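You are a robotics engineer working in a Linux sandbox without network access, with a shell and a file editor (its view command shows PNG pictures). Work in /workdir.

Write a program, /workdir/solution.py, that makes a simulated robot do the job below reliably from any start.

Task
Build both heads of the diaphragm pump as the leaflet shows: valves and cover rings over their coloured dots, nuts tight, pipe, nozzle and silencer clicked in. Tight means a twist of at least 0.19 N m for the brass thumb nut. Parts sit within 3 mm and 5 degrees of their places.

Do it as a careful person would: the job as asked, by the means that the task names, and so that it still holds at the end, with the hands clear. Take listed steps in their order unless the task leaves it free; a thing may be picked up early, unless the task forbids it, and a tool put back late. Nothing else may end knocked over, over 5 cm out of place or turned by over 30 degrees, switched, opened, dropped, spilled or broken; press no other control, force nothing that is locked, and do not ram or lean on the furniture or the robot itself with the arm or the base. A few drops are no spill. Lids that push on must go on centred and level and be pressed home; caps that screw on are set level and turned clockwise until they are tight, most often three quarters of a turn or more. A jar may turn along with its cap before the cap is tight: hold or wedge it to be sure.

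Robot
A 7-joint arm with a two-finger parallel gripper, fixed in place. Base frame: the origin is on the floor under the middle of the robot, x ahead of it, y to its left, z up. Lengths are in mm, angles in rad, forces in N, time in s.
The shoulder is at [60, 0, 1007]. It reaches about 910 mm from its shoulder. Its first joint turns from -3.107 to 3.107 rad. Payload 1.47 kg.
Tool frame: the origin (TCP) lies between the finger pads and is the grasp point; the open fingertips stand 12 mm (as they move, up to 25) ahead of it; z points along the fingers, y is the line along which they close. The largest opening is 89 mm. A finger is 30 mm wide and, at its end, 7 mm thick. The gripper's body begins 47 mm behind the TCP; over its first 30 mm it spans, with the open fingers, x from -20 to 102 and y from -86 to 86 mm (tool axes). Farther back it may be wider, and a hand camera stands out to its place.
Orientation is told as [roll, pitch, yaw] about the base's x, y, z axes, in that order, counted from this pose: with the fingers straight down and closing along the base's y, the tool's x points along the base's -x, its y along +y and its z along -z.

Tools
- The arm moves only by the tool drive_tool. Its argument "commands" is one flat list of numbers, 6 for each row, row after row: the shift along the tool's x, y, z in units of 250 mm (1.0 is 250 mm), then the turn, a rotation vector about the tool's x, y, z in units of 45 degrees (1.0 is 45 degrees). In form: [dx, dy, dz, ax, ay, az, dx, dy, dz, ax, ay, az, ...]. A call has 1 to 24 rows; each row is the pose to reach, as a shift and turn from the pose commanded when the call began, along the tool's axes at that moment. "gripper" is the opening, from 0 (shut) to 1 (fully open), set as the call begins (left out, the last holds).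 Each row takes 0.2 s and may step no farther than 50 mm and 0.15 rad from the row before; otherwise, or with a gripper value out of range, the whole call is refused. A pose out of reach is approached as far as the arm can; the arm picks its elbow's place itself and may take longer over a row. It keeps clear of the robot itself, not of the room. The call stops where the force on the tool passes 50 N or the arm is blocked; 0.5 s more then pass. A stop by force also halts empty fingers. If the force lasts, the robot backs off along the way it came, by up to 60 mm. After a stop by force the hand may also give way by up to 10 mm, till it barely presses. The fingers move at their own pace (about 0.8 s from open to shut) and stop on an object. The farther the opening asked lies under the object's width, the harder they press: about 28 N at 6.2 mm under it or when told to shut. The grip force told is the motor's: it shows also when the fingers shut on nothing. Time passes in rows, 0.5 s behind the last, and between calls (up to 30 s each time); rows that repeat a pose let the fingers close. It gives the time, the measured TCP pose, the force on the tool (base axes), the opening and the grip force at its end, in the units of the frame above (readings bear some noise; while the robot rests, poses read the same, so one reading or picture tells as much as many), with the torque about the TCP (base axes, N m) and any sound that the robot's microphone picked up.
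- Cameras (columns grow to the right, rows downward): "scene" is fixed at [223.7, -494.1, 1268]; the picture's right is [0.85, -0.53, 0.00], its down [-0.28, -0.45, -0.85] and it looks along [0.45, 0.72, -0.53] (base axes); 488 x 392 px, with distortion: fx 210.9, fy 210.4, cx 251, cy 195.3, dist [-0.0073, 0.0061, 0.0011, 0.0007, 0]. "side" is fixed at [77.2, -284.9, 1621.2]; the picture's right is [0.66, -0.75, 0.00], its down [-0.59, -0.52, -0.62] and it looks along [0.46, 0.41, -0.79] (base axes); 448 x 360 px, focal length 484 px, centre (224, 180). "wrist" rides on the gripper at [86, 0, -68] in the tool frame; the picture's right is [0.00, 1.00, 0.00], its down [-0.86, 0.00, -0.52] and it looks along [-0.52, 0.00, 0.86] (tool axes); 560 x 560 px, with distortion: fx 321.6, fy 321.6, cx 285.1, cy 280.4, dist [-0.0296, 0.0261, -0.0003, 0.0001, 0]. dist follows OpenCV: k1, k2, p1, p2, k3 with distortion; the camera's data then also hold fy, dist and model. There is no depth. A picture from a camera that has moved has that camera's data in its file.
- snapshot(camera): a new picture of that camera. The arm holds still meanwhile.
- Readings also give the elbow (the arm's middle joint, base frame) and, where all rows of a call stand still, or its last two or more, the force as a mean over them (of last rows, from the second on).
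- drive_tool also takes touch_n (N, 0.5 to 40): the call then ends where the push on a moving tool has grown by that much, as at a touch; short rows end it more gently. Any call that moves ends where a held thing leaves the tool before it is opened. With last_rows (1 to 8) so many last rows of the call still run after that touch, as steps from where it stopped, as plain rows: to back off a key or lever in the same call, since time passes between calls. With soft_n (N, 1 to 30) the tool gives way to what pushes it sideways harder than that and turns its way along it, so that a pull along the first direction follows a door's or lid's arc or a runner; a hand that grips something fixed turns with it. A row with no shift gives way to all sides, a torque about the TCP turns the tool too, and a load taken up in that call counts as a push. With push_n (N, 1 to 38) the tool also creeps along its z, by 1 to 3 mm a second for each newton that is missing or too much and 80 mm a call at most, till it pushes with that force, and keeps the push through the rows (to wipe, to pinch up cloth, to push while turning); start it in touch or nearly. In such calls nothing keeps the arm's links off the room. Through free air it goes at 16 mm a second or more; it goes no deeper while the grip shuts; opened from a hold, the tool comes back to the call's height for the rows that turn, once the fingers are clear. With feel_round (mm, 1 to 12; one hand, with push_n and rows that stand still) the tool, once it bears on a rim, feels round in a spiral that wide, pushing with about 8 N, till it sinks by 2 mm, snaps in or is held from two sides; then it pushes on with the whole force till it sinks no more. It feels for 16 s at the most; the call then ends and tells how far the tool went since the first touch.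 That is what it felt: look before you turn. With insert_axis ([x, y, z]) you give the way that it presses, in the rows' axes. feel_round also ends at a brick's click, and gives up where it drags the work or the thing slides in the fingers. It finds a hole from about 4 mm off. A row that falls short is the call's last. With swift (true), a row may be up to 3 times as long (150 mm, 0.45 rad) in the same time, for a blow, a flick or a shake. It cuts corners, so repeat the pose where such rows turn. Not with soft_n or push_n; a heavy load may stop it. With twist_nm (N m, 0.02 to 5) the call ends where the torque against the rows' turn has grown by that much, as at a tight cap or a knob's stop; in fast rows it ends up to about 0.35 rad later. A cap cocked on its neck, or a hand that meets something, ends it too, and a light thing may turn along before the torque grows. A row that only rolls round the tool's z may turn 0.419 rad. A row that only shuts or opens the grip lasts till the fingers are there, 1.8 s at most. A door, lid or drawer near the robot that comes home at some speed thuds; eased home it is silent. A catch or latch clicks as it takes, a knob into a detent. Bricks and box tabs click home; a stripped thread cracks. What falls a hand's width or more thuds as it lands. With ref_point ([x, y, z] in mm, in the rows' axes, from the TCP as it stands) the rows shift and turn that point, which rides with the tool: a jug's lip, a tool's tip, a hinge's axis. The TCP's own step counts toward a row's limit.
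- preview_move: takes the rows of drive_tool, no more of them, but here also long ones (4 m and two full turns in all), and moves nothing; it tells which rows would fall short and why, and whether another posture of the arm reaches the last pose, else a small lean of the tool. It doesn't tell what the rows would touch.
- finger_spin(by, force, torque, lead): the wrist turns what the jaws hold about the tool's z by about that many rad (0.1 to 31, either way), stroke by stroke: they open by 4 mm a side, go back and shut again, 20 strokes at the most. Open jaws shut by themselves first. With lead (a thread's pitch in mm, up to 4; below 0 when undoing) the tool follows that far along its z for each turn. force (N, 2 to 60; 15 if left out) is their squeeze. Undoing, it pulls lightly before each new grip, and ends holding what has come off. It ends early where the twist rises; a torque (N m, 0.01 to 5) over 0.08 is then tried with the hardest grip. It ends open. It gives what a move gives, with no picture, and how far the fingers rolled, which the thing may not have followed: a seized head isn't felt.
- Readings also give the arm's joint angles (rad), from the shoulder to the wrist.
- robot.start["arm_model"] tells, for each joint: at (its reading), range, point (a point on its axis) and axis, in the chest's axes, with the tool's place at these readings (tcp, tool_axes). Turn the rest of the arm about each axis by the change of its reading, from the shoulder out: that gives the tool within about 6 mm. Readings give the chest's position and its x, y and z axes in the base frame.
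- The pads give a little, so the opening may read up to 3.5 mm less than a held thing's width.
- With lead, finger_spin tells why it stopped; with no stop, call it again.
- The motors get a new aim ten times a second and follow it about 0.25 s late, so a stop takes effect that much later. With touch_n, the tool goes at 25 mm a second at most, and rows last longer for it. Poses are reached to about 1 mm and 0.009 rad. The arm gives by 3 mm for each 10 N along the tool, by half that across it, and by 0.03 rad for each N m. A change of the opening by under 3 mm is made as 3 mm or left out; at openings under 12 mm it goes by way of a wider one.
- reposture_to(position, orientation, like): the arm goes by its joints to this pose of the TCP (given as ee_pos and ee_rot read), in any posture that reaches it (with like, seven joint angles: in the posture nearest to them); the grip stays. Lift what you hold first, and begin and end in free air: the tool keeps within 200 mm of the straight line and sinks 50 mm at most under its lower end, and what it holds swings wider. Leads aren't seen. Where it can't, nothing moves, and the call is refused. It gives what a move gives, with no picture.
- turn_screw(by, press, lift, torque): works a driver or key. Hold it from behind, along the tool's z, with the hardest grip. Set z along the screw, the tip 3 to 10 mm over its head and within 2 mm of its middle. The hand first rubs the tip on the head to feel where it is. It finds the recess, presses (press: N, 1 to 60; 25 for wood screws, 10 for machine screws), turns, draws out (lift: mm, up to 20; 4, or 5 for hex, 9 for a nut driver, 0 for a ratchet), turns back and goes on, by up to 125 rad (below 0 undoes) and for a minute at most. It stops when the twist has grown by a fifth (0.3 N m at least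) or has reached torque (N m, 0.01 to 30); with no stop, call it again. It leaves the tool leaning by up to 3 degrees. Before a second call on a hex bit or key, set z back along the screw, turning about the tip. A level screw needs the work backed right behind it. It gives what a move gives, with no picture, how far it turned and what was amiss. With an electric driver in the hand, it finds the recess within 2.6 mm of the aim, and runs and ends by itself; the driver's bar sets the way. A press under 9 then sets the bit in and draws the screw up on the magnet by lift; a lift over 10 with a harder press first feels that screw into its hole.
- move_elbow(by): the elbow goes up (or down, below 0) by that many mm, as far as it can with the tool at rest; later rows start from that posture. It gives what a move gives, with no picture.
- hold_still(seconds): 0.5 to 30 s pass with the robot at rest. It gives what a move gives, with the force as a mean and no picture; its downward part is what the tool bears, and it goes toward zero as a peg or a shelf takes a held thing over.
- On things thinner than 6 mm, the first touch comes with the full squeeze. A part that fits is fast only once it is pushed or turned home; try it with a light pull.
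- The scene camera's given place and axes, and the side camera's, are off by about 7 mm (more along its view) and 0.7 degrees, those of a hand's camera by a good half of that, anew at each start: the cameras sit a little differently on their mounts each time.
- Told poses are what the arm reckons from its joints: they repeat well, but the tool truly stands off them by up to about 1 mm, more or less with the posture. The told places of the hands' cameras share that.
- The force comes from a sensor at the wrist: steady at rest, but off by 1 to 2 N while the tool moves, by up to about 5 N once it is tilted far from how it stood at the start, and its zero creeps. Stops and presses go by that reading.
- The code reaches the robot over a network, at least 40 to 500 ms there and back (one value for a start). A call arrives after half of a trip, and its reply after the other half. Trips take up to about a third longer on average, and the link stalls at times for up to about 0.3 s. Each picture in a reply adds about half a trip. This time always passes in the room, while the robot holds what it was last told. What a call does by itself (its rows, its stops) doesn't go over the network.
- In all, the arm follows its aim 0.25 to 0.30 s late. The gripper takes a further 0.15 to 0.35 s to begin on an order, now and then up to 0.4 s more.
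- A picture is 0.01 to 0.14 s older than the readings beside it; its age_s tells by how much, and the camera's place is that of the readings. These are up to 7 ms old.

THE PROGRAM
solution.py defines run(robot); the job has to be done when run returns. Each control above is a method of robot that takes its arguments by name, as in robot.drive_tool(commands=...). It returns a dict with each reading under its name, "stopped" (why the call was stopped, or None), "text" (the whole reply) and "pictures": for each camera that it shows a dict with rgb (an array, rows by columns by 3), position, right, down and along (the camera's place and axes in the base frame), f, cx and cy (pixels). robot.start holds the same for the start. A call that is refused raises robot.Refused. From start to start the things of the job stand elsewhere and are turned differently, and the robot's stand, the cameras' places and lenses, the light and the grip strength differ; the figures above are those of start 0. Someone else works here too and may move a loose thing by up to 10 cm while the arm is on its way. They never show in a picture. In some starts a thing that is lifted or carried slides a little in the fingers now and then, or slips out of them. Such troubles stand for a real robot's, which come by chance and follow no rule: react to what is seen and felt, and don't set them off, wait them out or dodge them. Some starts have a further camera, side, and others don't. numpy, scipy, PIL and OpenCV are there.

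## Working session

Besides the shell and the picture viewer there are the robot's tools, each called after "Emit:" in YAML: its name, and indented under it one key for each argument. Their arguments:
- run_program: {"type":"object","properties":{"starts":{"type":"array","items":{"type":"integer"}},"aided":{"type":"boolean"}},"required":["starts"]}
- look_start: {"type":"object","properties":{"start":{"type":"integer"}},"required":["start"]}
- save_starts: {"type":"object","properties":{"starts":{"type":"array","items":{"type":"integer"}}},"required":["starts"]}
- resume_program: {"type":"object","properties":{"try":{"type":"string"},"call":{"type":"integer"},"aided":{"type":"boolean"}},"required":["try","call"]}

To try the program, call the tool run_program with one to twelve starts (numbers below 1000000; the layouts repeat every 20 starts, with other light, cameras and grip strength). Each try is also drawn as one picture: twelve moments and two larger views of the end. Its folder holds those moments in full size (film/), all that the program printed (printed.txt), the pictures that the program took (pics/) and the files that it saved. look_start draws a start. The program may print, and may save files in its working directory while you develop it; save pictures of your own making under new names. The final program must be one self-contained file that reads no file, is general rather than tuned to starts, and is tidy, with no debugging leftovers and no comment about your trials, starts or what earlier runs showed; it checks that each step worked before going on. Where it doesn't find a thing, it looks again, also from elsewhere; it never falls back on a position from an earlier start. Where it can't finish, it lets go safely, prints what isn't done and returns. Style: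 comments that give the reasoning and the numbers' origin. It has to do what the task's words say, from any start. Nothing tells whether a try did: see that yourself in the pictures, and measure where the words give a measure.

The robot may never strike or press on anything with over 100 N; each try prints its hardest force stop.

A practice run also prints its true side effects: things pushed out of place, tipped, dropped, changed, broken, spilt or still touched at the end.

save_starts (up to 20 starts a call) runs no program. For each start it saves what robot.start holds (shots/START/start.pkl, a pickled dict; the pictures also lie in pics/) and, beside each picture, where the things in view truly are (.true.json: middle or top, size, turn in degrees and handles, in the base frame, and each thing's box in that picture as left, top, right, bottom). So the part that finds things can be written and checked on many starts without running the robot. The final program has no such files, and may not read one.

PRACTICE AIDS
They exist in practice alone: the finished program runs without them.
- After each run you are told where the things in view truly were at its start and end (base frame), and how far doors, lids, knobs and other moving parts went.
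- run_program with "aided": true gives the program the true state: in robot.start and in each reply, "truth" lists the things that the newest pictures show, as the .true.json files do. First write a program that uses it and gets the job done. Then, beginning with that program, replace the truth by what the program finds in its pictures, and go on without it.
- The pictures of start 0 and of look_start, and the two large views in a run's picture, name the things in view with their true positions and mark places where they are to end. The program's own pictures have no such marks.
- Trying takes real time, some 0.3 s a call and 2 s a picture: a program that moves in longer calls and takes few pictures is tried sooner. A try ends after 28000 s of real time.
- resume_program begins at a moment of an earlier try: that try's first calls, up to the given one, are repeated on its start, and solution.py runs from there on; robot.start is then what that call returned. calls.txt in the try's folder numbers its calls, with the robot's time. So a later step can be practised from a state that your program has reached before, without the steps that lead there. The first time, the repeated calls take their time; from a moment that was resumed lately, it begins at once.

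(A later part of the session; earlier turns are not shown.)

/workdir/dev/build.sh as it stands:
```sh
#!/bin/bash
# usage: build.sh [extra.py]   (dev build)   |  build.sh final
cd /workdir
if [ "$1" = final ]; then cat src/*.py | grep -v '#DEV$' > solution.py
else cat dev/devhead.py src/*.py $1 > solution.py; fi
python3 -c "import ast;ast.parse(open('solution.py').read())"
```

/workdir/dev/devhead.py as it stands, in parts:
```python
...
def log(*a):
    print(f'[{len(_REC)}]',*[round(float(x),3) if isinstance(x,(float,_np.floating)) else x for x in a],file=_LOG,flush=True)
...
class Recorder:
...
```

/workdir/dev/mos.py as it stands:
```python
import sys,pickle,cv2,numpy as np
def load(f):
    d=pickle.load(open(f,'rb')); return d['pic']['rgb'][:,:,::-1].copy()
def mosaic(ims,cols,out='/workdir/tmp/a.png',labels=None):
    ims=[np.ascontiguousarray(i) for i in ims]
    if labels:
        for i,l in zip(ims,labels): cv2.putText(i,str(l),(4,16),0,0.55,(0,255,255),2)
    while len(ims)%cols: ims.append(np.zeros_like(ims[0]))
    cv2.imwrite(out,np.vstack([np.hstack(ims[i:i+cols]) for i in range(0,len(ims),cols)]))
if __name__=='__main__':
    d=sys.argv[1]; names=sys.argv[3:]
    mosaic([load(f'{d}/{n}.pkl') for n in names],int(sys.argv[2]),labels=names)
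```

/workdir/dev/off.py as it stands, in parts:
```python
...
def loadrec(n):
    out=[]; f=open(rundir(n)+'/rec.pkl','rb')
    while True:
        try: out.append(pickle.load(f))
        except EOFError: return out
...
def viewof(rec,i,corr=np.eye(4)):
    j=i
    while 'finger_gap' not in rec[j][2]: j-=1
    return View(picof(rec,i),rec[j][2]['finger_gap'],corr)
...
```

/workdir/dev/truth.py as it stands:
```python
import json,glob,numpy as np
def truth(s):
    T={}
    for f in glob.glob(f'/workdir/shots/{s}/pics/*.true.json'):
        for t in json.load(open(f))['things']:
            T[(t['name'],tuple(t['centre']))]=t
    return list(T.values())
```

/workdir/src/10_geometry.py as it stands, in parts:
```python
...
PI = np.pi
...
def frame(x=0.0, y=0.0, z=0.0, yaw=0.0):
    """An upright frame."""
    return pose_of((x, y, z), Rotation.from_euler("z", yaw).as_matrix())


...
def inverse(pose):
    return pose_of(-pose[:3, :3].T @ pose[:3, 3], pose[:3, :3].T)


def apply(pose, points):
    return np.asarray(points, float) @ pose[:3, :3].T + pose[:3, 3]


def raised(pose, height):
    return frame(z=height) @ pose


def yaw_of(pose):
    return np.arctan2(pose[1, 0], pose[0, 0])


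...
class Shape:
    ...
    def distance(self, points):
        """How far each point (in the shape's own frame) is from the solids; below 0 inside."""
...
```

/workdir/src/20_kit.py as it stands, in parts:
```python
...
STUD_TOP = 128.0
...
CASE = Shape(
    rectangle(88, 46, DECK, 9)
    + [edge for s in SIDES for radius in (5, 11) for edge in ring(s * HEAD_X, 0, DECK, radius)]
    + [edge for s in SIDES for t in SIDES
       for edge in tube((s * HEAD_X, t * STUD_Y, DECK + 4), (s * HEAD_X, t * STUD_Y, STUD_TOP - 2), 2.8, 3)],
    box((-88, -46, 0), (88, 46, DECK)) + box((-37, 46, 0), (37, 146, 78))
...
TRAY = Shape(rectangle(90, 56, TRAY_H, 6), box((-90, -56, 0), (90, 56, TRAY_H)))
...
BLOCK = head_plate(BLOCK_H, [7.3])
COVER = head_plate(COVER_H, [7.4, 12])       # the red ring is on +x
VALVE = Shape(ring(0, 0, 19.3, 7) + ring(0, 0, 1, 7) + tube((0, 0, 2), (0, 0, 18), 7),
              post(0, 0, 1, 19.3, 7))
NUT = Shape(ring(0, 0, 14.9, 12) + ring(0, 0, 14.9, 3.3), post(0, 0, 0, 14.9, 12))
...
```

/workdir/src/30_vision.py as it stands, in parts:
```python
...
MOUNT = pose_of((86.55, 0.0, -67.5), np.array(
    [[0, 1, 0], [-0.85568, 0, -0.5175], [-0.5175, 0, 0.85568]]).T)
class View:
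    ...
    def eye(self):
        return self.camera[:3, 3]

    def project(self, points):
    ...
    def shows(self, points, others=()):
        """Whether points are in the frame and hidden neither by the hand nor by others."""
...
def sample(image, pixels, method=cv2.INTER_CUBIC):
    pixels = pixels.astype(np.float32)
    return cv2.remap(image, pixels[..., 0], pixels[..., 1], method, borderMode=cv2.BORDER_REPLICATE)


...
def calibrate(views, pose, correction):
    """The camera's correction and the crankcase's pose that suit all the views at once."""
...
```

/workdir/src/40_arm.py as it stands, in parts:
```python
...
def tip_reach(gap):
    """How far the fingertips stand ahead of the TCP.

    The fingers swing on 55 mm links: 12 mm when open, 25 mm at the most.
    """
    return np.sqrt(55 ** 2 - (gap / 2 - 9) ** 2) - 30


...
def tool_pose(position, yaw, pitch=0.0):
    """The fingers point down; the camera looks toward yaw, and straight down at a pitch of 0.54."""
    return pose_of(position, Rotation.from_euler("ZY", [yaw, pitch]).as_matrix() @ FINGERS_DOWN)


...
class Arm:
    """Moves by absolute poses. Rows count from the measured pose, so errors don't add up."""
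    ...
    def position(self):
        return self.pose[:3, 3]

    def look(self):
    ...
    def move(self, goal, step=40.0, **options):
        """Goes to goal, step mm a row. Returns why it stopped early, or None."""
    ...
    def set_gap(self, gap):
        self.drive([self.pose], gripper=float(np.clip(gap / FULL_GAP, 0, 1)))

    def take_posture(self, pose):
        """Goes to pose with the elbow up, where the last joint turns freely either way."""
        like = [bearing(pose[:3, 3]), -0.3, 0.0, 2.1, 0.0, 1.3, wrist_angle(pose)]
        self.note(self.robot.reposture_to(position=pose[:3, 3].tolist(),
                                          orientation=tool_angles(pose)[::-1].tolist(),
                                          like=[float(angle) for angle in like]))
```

```bash
cd /workdir; cat >> dev/off.py <<'E'
def loadrun(d):
    out=[]; f=open(glob.glob('/workdir/runs/'+d)[0]+'/rec.pkl','rb')
    while True:
        try: out.append(pickle.load(f))
        except EOFError: return out
def survey_views(s):
    rec=loadrun(f'0[01][09]_start{s}'); return [viewof(rec,i) for i,r in enumerate(rec) if r[0]=='snapshot']
E
python3 - <<'E'
import sys; sys.path.insert(0,'dev')
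from off import *
V=survey_views(20)
mosaic([cv2.resize(v.rgb.astype('uint8')[:,:,::-1],(420,420),interpolation=cv2.INTER_AREA) for v in V],4)
E
grep -h reach runs/009*/log.txt runs/010*/log.txt | head -3; grep -v drive runs/009_start20/log.txt
```

```text
[5] [0.853, -0.876, 0.012, 2.595, 0.021, 0.883, -0.017] 7.5
[7] [0.319, -0.897, -0.171, 2.599, -0.236, 0.897, 0.187] 10.0
[9] [-0.202, -0.939, -0.349, 2.574, -0.476, 0.969, 0.384] 12.4
[11] [0.152, -0.129, -0.611, 2.026, -0.129, 0.682, 0.089] 14.7
[13] [0.361, -0.113, -0.347, 2.026, -0.063, 0.684, 0.042] 17.1
[15] [0.572, -0.106, -0.082, 2.028, -0.021, 0.681, 0.016] 19.6
[17] [0.838, -0.176, 0.063, 2.098, 0.017, 0.684, -0.014] 21.8
```

View /workdir/tmp/a.png

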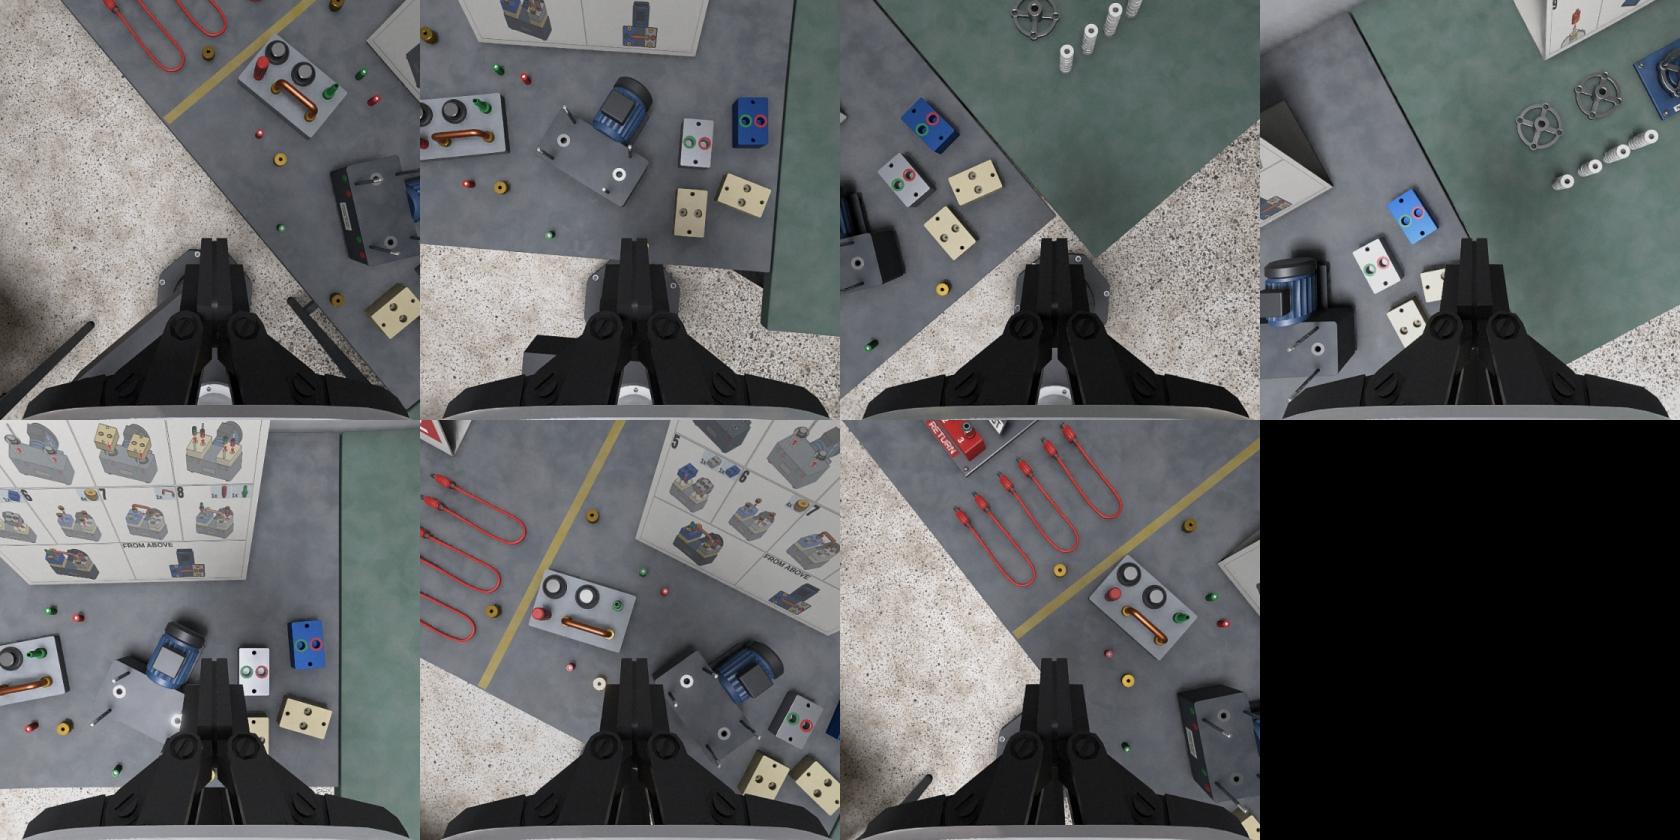

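```bash
cd /workdir; python3 - <<'E'
import sys; sys.path.insert(0,'dev')
from off import *
ims=[]
for s in range(20,40):
    V=survey_views(s); ims.append(cv2.resize(V[4 if s!=38 else 5].rgb.astype('uint8')[:440,:,::-1],(380,298),interpolation=cv2.INTER_AREA))
mosaic(ims,5,labels=range(20,40))
E
```

```text
(no output)
```

View /workdir/tmp/a.png

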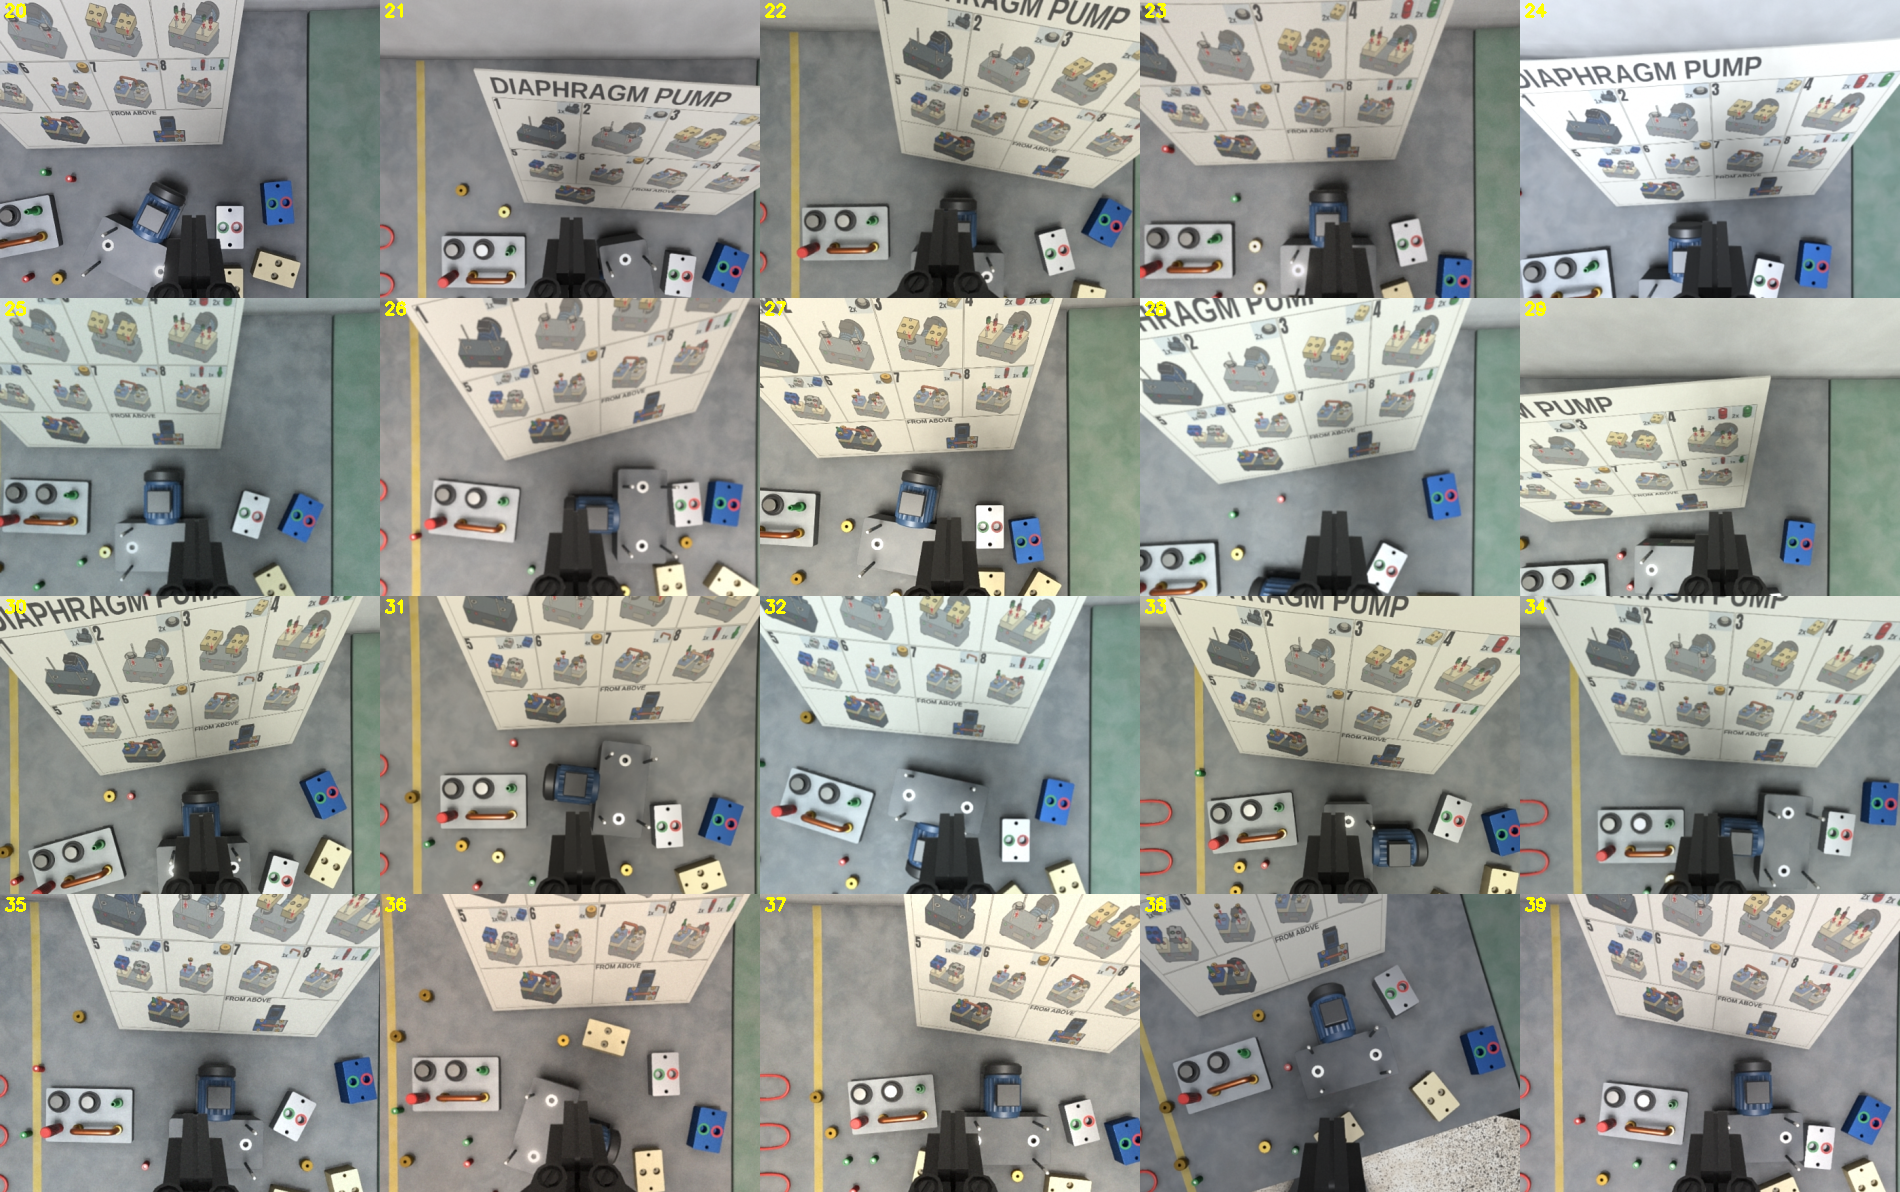

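```bash
cd /workdir; cat > dev/t4.py <<'E'

def run(robot):
    robot=Recorder(robot); a=Arm(robot)
    a.take_posture(tool_pose((400,50,1050),-PI/2))
    case=frame(500-50,50,720,np.radians(-90))@frame(); views=[]
    case=frame(550,65,720,np.radians(-90))
    for yaw,pitch,d in ((-1.6,.54,260),(3.14,0,230),(1.5,0.5,230),(1.2,-.1,240),(-1.3,-.1,230)):
        T=tool_pose((0,0,0),yaw,pitch); c=T@MOUNT; T[:3,3]=apply(case,(0,0,80))-c[:3,2]*d-c[:3,3]
        a.move(T); views.append(a.look())
    a.correction,case,sh=calibrate(views,case,np.eye(4)); log('cal',a.correction[:3,3],case[:3,3],np.degrees(yaw_of(case)),sh)
    Z=case[2,3]; cy=yaw_of(case)
    stud=apply(case,(55,-35.5,STUD_TOP))
    def probe(name,yaw,x,y,deep):
        T=tool_pose((0,0,0),yaw); T[:3,3]=stud-T[:3,:3]@[x,y,0]; tip=tip_reach(a.gap)
        T[2,3]=stud[2]+tip
        a.move(raised(T,8)); 
        st=a.move(raised(T,-deep),step=4,touch_n=2.5)
        h=stud[2]-(a.position[2]-tip)
        log('PROBE',name,a.gap,x,y,'out',abs(y)-2.8-a.gap/2,'h',h,bool(st),a.force)
        a.move(raised(T,8))
    a.move(tool_pose(stud+[0,0,80],cy+PI))
    for gap in(64,22):
        a.set_gap(gap)
        T=tool_pose((0,0,0),cy+PI); s=np.sign((T[:3,:3].T@case[:3,1])[1])
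        for out in((5,8,11,14,17,20,24,28,32,36,40,44,50) if gap>40 else (12,18,26,34,40,46,52,60)):
            probe('y',cy+PI,0,s*(gap/2+2.8+out),58 if out<26 else 112)
    a.move(tool_pose(stud+[0,0,80],cy+PI))
    for x,y in((55,0),(70,0),(85,0),(100,0),(110,0),(85,s*20),(85,s*28),(85,s*36),(60,s*20),(60,s*30)):
        probe('x',cy+PI,-x if False else x,y,0.1) if False else None
    # camera side over the stud: fingers outside the end face
    yaw=cy
    for x,y in((58,0),(70,0),(85,0),(100,0),(110,0),(85,20),(85,28),(85,36),(60,20),(60,30)):
        T=tool_pose((0,0,0),yaw); s=np.sign((T[:3,:3].T@case[:3,1])[1])
        probe('x',yaw,x,s*y,112)
    a.move(raised(a.pose,60))
E
dev/build.sh dev/t4.py
```

```text
(no output)
```

Emit:
run_program:
  starts: [25]

```text
start 25: the program ran to its end; ended at 289 s after 124 calls; force stops 2, the hardest at 50 N; side effects: none; picture: runs/011_start25/film.png
truly, at the start (base frame, mm): pump crankcase middle [600.0, 65.0, 784.0], turned -90.0 degrees; black diaphragm middle [651.0, 381.0, 736.0], turned -92.0 degrees; cream valve block middle [424.0, -47.0, 732.0], turned 142.0 degrees; green check valve middle [503.0, 244.0, 730.0], turned -130.0 degrees; red check valve middle [460.0, 51.0, 730.0], turned -105.0 degrees; blue head cover middle [601.0, -221.0, 734.0], turned -115.0 degrees; black diaphragm middle [649.0, 317.0, 736.0], turned -92.0 degrees; cream valve block middle [450.0, -169.0, 732.0], turned -61.0 degrees; green check valve middle [451.0, 337.0, 730.0], turned 26.0 degrees; red check valve middle [432.0, 103.0, 730.0], turned 113.0 degrees; silver head cover middle [608.0, -114.0, 734.0], turned -107.0 degrees; brass thumb nut middle [525.0, 193.0, 727.0], turned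 147.0 degrees; brass thumb nut middle [486.0, 432.0, 727.0], turned 151.0 degrees; brass thumb nut middle [632.0, 463.0, 727.0], turned 151.0 degrees; brass thumb nut middle [404.0, 331.0, 727.0], turned 127.0 degrees; copper bridge pipe middle [594.0, 299.0, 751.0], turned -92.0 degrees
truly, at the end (base frame, mm): pump crankcase middle [600.0, 65.0, 784.0], turned -90.0 degrees; black diaphragm middle [651.0, 381.0, 736.0], turned -92.0 degrees; cream valve block middle [423.0, -47.0, 732.0], turned 143.0 degrees; green check valve middle [503.0, 244.0, 730.0], turned -130.0 degrees; red check valve middle [460.0, 51.0, 730.0], turned -105.0 degrees; blue head cover middle [601.0, -221.0, 734.0], turned -115.0 degrees; black diaphragm middle [649.0, 317.0, 736.0], turned -92.0 degrees; cream valve block middle [450.0, -169.0, 732.0], turned -61.0 degrees; green check valve middle [451.0, 337.0, 730.0], turned 26.0 degrees; red check valve middle [432.0, 103.0, 730.0], turned 113.0 degrees; silver head cover middle [608.0, -114.0, 734.0], turned -107.0 degrees; brass thumb nut middle [525.0, 193.0, 727.0], turned 147.0 degrees; brass thumb nut middle [486.0, 432.0, 727.0], turned 151.0 degrees; brass thumb nut middle [632.0, 463.0, 727.0], turned 151.0 degrees; brass thumb nut middle [404.0, 331.0, 727.0], turned 127.0 degrees; copper bridge pipe middle [594.0, 299.0, 751.0], turned -92.0 degrees
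```

```bash
cd /workdir; grep -E "PROBE|cal" runs/011_start25/log.txt
```

```text
[12] cal [-1.92 -1.28 -4.7 ] [549.52  63.76 719.98] -89.777 0.84
[17] PROBE y 63.9 0 -39.8 out 5.05 h -1.386 True [ 0.  -0.3 -0.1]
[20] PROBE y 63.9 0 -42.8 out 8.05 h 6.614 True [-0.5 -0.2  0.7]
[23] PROBE y 63.9 0 -45.8 out 11.05 h 6.814 True [ 0.1 -0.2  0.7]
[26] PROBE y 63.9 0 -48.8 out 14.05 h 6.614 True [0.2 0.  0. ]
[29] PROBE y 63.9 0 -51.8 out 17.05 h 42.714 True [-1.  -0.3  0.9]
[32] PROBE y 63.9 0 -54.8 out 20.05 h 45.414 True [ 0.3  0.  -0.5]
[35] PROBE y 63.9 0 -58.8 out 24.05 h 49.914 True [-0.9 -0.2  0.9]
[38] PROBE y 63.9 0 -62.8 out 28.05 h 54.614 True [ 0.  -0.1  0.3]
[41] PROBE y 63.9 0 -66.8 out 32.05 h 58.514 True [ 0.   0.  -0.1]
[44] PROBE y 63.9 0 -70.8 out 36.05 h 63.314 True [-1.   0.   0.3]
[47] PROBE y 63.9 0 -74.8 out 40.05 h 66.914 True [-0.5  0.2  0.9]
[50] PROBE y 63.9 0 -78.8 out 44.05 h 70.414 True [-0.5 -0.2 -0.6]
[54] PROBE y 63.9 0 -84.8 out 50.05 h 111.614 False [ 0.  -0.2 -0.1]
[58] PROBE y 21.8 0 -25.8 out 12.1 h 6.798 True [-0.1 -0.4  0.4]
[61] PROBE y 21.8 0 -31.8 out 18.1 h 43.298 True [-0.8  0.1  0.3]
[64] PROBE y 21.8 0 -39.8 out 26.1 h 51.998 True [-0.1 -0.2 -0.1]
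[67] PROBE y 21.8 0 -47.8 out 34.1 h 56.698 True [-0.2 -0.1  0.8]
[70] PROBE y 21.8 0 -53.8 out 40.1 h 59.798 True [-0.3  0.2  0.1]
[73] PROBE y 21.8 0 -59.8 out 46.1 h 62.898 True [ 0.1 -0.4 -0.1]
[76] PROBE y 21.8 0 -65.8 out 52.1 h 68.998 True [ 0.1 -0.4 -0.7]
[80] PROBE y 21.8 0 -73.8 out 60.1 h 103.198 True [-0.2  0.2  0.2]
[86] PROBE x 21.8 58 0.0 out -13.7 h 111.398 False [ 0.1 -0.1  0.5]
[90] PROBE x 21.8 70 0.0 out -13.7 h 112.298 False [-0.1 -0.2 -0.3]
[94] PROBE x 21.8 85 0.0 out -13.7 h 94.898 True [ 0.2 -0.2 -0.3]
[98] PROBE x 21.8 100 0.0 out -13.7 h 94.398 True [ 0.1 -0.4  0.3]
[102] PROBE x 21.8 110 0.0 out -13.7 h 110.798 True [-0.4 -0.7  0.3]
[106] PROBE x 21.8 85 20.0 out 6.3 h 111.198 False [0.1 0.2 0.1]
[110] PROBE x 21.8 85 28.0 out 14.3 h 111.998 False [-0.1 -0.3 -0.2]
[114] PROBE x 21.8 85 36.0 out 22.3 h 112.198 False [-0.1 -0.1  0.1]
[118] PROBE x 21.8 60 20.0 out 6.3 h 111.798 False [ 0.  -0.2  0. ]
[122] PROBE x 21.8 60 30.0 out 16.3 h 111.498 False [ 0.2 -0.3 -0.2]
```

```bash
cd /workdir; cat >> dev/truth.py <<'E'
def world(s,G):
    frame=G['frame']; out=[]
    for t in truth(s%20):
        n=t['name']; x,y,_=t['centre']; p=frame(x,y,720,np.radians(t['yaw']))
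        if 'pump' in n: out.append(('case',p@frame(0,-50)))
        elif 'pipe' in n: out.append(('tray',p@frame(-21,27)))
        elif 'diaph' in n: continue
        else: out.append(({'cream':'block','blue':'blue','silver':'silver','green':'green','red':'red','brass':'nut'}[n.split()[0]],p))
    return out
E
python3 - <<'E'
import sys; sys.path.insert(0,'dev')
from off import *
from truth import *
SH={'case':CASE,'tray':TRAY,'block':BLOCK,'blue':COVER,'silver':COVER,'green':VALVE,'red':VALVE,'nut':NUT}
for s in range(20):
    W=world(s,globals()); L=[]
    for i,(n,p) in enumerate(W):
        if n=='case': continue
        sh=SH[n]; pts=apply(p,sh.points); pts[:,2]=725
        for j,(m,q) in enumerate(W):
            if j==i or (j<i and m!='case'): continue
            d=SH[m].distance(apply(inverse(q),pts)).min()
            if d<(45 if m=='case' else 22): L.append(f'{n}-{m} {d:.0f}')
    print(s,'; '.join(L))
E
```

```text
0 block-block 19
1 block-case 43; silver-case 32
2 nut-case 21
3 block-case 27; block-case 25; silver-case 43
4 block-case 26; silver-case 33; nut-case 21
5 block-case 35; red-case 37; nut-case 28
6 block-case 23; blue-silver 17; red-case 33; silver-case 27
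7 blue-silver 16; silver-case 38; nut-case 40
8 block-case 31; silver-case 23
9 red-case 41; red-case 22
10 block-case 38; silver-case 39; nut-case 41
11 block-case 40; silver-case 33; tray-case 40
12 blue-silver 21
13 silver-case 32; nut-case 40
14 block-case 40
15 silver-case 33
16 
17 block-case 26; nut-case 32; tray-case 41
18 red-case 19; silver-case 43
19 silver-case 18; nut-case 38
```

```bash
cd /workdir; cat > dev/map1.py <<'E'
from off import *
import warnings; warnings.simplefilter('ignore')
def balance(V):
    px=np.concatenate([np.log(v.rgb[40:300:4,::4].reshape(-1,3)+8) for v in V])
    return np.median(px-px.mean(1,keepdims=True),axis=0),np.median(px.mean(1))
def fused(V,z,cell=2):
    X,Y=np.meshgrid(np.arange(900,150,-cell),np.arange(650,-450,-cell),indexing='ij'); P=np.stack([X,Y,0*X+z],-1).astype(float)
    L=[]
    for v in V:
        u=v.project(P); im=sample(v.rgb,u,cv2.INTER_LINEAR)
        ok=v.shows(P[::4,::4].reshape(-1,3)).reshape(P[::4,::4].shape[:2]); ok=cv2.erode(cv2.resize(ok.astype('uint8'),X.shape[::-1],interpolation=0),np.ones((9,9)))>0
        ok&=u[...,1]<430
        im[~ok]=np.nan; L.append(im)
    return np.nan_to_num(np.nanmedian(L,axis=0))
if __name__=='__main__':
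    ims=[]
    for s in sys.argv[1:]:
        V=survey_views(int(s)); c,l=balance(V); f=fused(V,736)
        ims.append(np.clip((f+8)*np.exp(-c)-8,0,255).astype('uint8')[:,:,::-1])
    mosaic(ims,3,labels=sys.argv[1:])
E
cd dev; python3 map1.py 20 26 29 32 33 38
```

```text
(no output)
```

View /workdir/tmp/a.png

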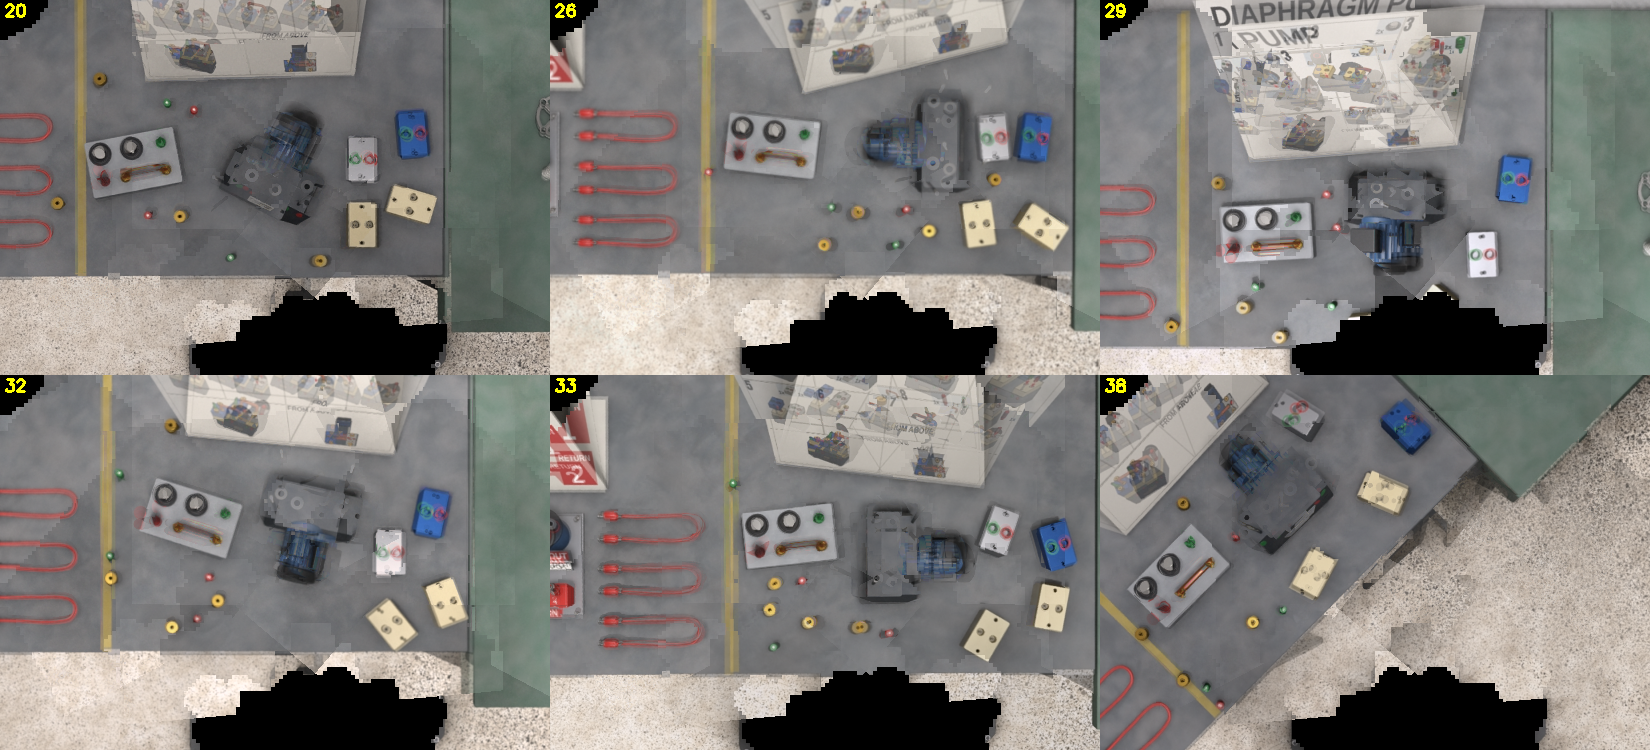

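```bash
cd /workdir; grep -E "\] (pipe|noz|sil) " runs/008_start1/log.txt | cut -c1-210; ls runs/008_start1 | grep -E "pipe|noz|sil" | tr '\n' ' '; python3 - <<'E'
import sys; sys.path.insert(0,'dev')
from off import *
rec=loadrec(8); idx=[i for i,r in enumerate(rec) if r[0]=='snapshot' and i>136]; print(idx)
ims=[]
for i in idx:
    if i in (139,): continue
    v=viewof(rec,i); g=(np.clip(v.rgb/255,0,1)**0.7*255).astype('uint8')[190:490,135:435,::-1]; ims.append(cv2.resize(g,(450,450),interpolation=cv2.INTER_CUBIC))
mosaic(ims,4,labels=[i for i in idx if i!=139])
E
```

```text
[139] pipe seen [ 1.6   0.14  0.   -0.   -0.    0.  ] 0.805 163 [0.13 0.06 0.01 0.   0.   0.  ]
[144] pipe lifted [-0.55 -0.18  1.6 ] 0.638
[148] pipe held [-0.8  -0.4  -0.03] [ 0.37 -0.56 -0.28] 0.727 74 [0.38 0.23 0.73 0.01 0.01 0.  ]
[148] pipe held0 [-0.62 -0.09 -0.    0.03 -0.   -0.67] 0.757
[148] pipe target [ 0.04 -0.64 -0.    0.   -0.    0.31] 0.854 219 [0.05 0.05 0.   0.   0.   0.  ]
[149] pipe miss [-0.08 -0.25 15.3 ] [-0.9 -0.7 -1.6] [0.11, -0.15, 0.03] 1145.1 
[150] pipe push [ 0.61 -0.42 12.7 ] [-4.6 -0.2  7.4] [0.21, -0.16, 0.12] 1146.4 
[151] pipe push [ 0.66 -0.59 12.7 ] [-2.1 -1.1  5.6] [0.12, 0.09, 0.03] 1147.7 
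[152] pipe push15 [ 0.66 -0.79 12.6 ] [-7.5  0.  14.1] [0.26, -0.19, 0.07] 1148.9 
[153] pipe push25 [ 1.67 -3.71 11.6 ] [-11.6  -2.8  23.4] [0.16, 0.02, 0.09] 1150.2 
[154] pipe push38 [ 0.42  0.13 -5.4 ] [-10.8   1.7  18.3] [0.19, -0.08, -0.03] 1151.5 
[158] pipe after [ 0.15 -0.14  3.02  0.    0.   -0.  ] 0.786
[163] noz seen [ 0.04 -0.04 -0.   -0.    0.   -0.  ] 0.953 64 [0.09 0.11 0.01 0.   0.   0.  ]
[168] noz lifted [1.72 0.38 8.01] 0.552
[172] noz held [-0.25 -0.15 -1.04] [-0.02 -1.93 -0.  ] 1.0 33 [0.53 0.31 0.86 0.01 0.02 0.  ]
[172] noz held0 [-0.5  -0.17 -0.   -0.   -0.02 -0.  ] 1.0
[172] noz target [-0.36 -0.47  0.   -0.   -0.   -0.1 ] 0.94 181 [0.06 0.08 0.   0.   0.   0.  ]
[173] noz miss [ 0.43 -0.21 16.18] [-1.  -1.2 -0.6] [0.17, -0.16, 0.03] 1176.9 
[174] noz push [ 0.93 -0.11 11.28] [-5.7  0.5 10.2] [0.22, 0.0, 0.03] 1178.2 
[175] noz push [ 0.93 -0.01 11.28] [-4.7  0.1  8.3] [0.21, 0.0, 0.03] 1179.4 
[176] noz push15 [ 0.93 -0.01 11.18] [-7.6  1.4 15. ] [0.22, 0.09, 0.02] 1180.7 
[177] noz push25 [ 1.11  0.03 11.18] [-10.7   2.3  24.4] [0.22, 0.18, 0.02] 1182.0 
[178] noz push38 [ 1.05  0.15 10.78] [-17.4   6.5  38.1] [0.37, 0.47, 0.0] 1183.3 
[182] noz after [ 0.34 -0.11 -3.44 -0.    0.    0.  ] 0.251
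[187] sil seen [ 0.03  0.06 -0.    0.    0.   -0.  ] 0.976 85 [0.07 0.13 0.01 0.   0.   0.  ]
[192] sil lifted [-1.44 -0.18  0.36] 0.902
[196] sil held [-1.58 -0.18  0.6 ] [ 0.22 -0.19  0.  ] 0.739 46 [1.29 0.23 0.67 0.01 0.02 0.  ]
[196] sil held0 [-0.7  -0.1  -0.    0.03  0.01  0.  ] 0.699
[196] sil target [-0.26 -0.76 -0.    0.    0.    0.26] 0.932 187 [0.06 0.08 0.   0.   0.   0.  ]
[197] sil miss [ 1.13 -0.75 16.77] [-1.  -1.1 -1.1] [0.16, -0.15, 0.03] 1209.6 
[198] sil push [ 0.63 -0.25 11.37] [-5.6 -0.6  8.8] [0.25, 0.01, 0.02] 1210.9 
[199] sil push [ 0.63 -0.15 11.27] [-5.6 -0.2  8.5] [0.2, -0.02, 0.02] 1212.2 
[200] sil push15 [ 0.64 -0.16 11.27] [-8.8  0.3 15.8] [0.24, 0.2, 0.02] 1213.5 
[201] sil push25 [ 1.54  0.04 10.77] [-13.2   1.6  26.1] [0.26, 0.4, 0.01] 1214.8 
[202] sil push38 [ 2.17 -1.83  7.46] [-14.9   0.2  32.8] [0.21, 0.51, 0.03] 1216.1 
[206] sil after [ 0.21  0.13  0.29 -0.    0.   -0.  ] 0.893
o0139_pipe_seen.jpg o0144_pipe_lift.jpg o0148_pipe_aim.jpg o0158_pipe_after.jpg o0163_noz_seen.jpg o0168_noz_lift.jpg o0172_noz_aim.jpg o0182_noz_after.jpg o0187_sil_seen.jpg o0192_sil_lift.jpg o0196_sil_aim.jpg o0206_sil_after.jpg [139, 144, 148, 158, 163, 168, 172, 182, 187, 192, 196, 206]
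```

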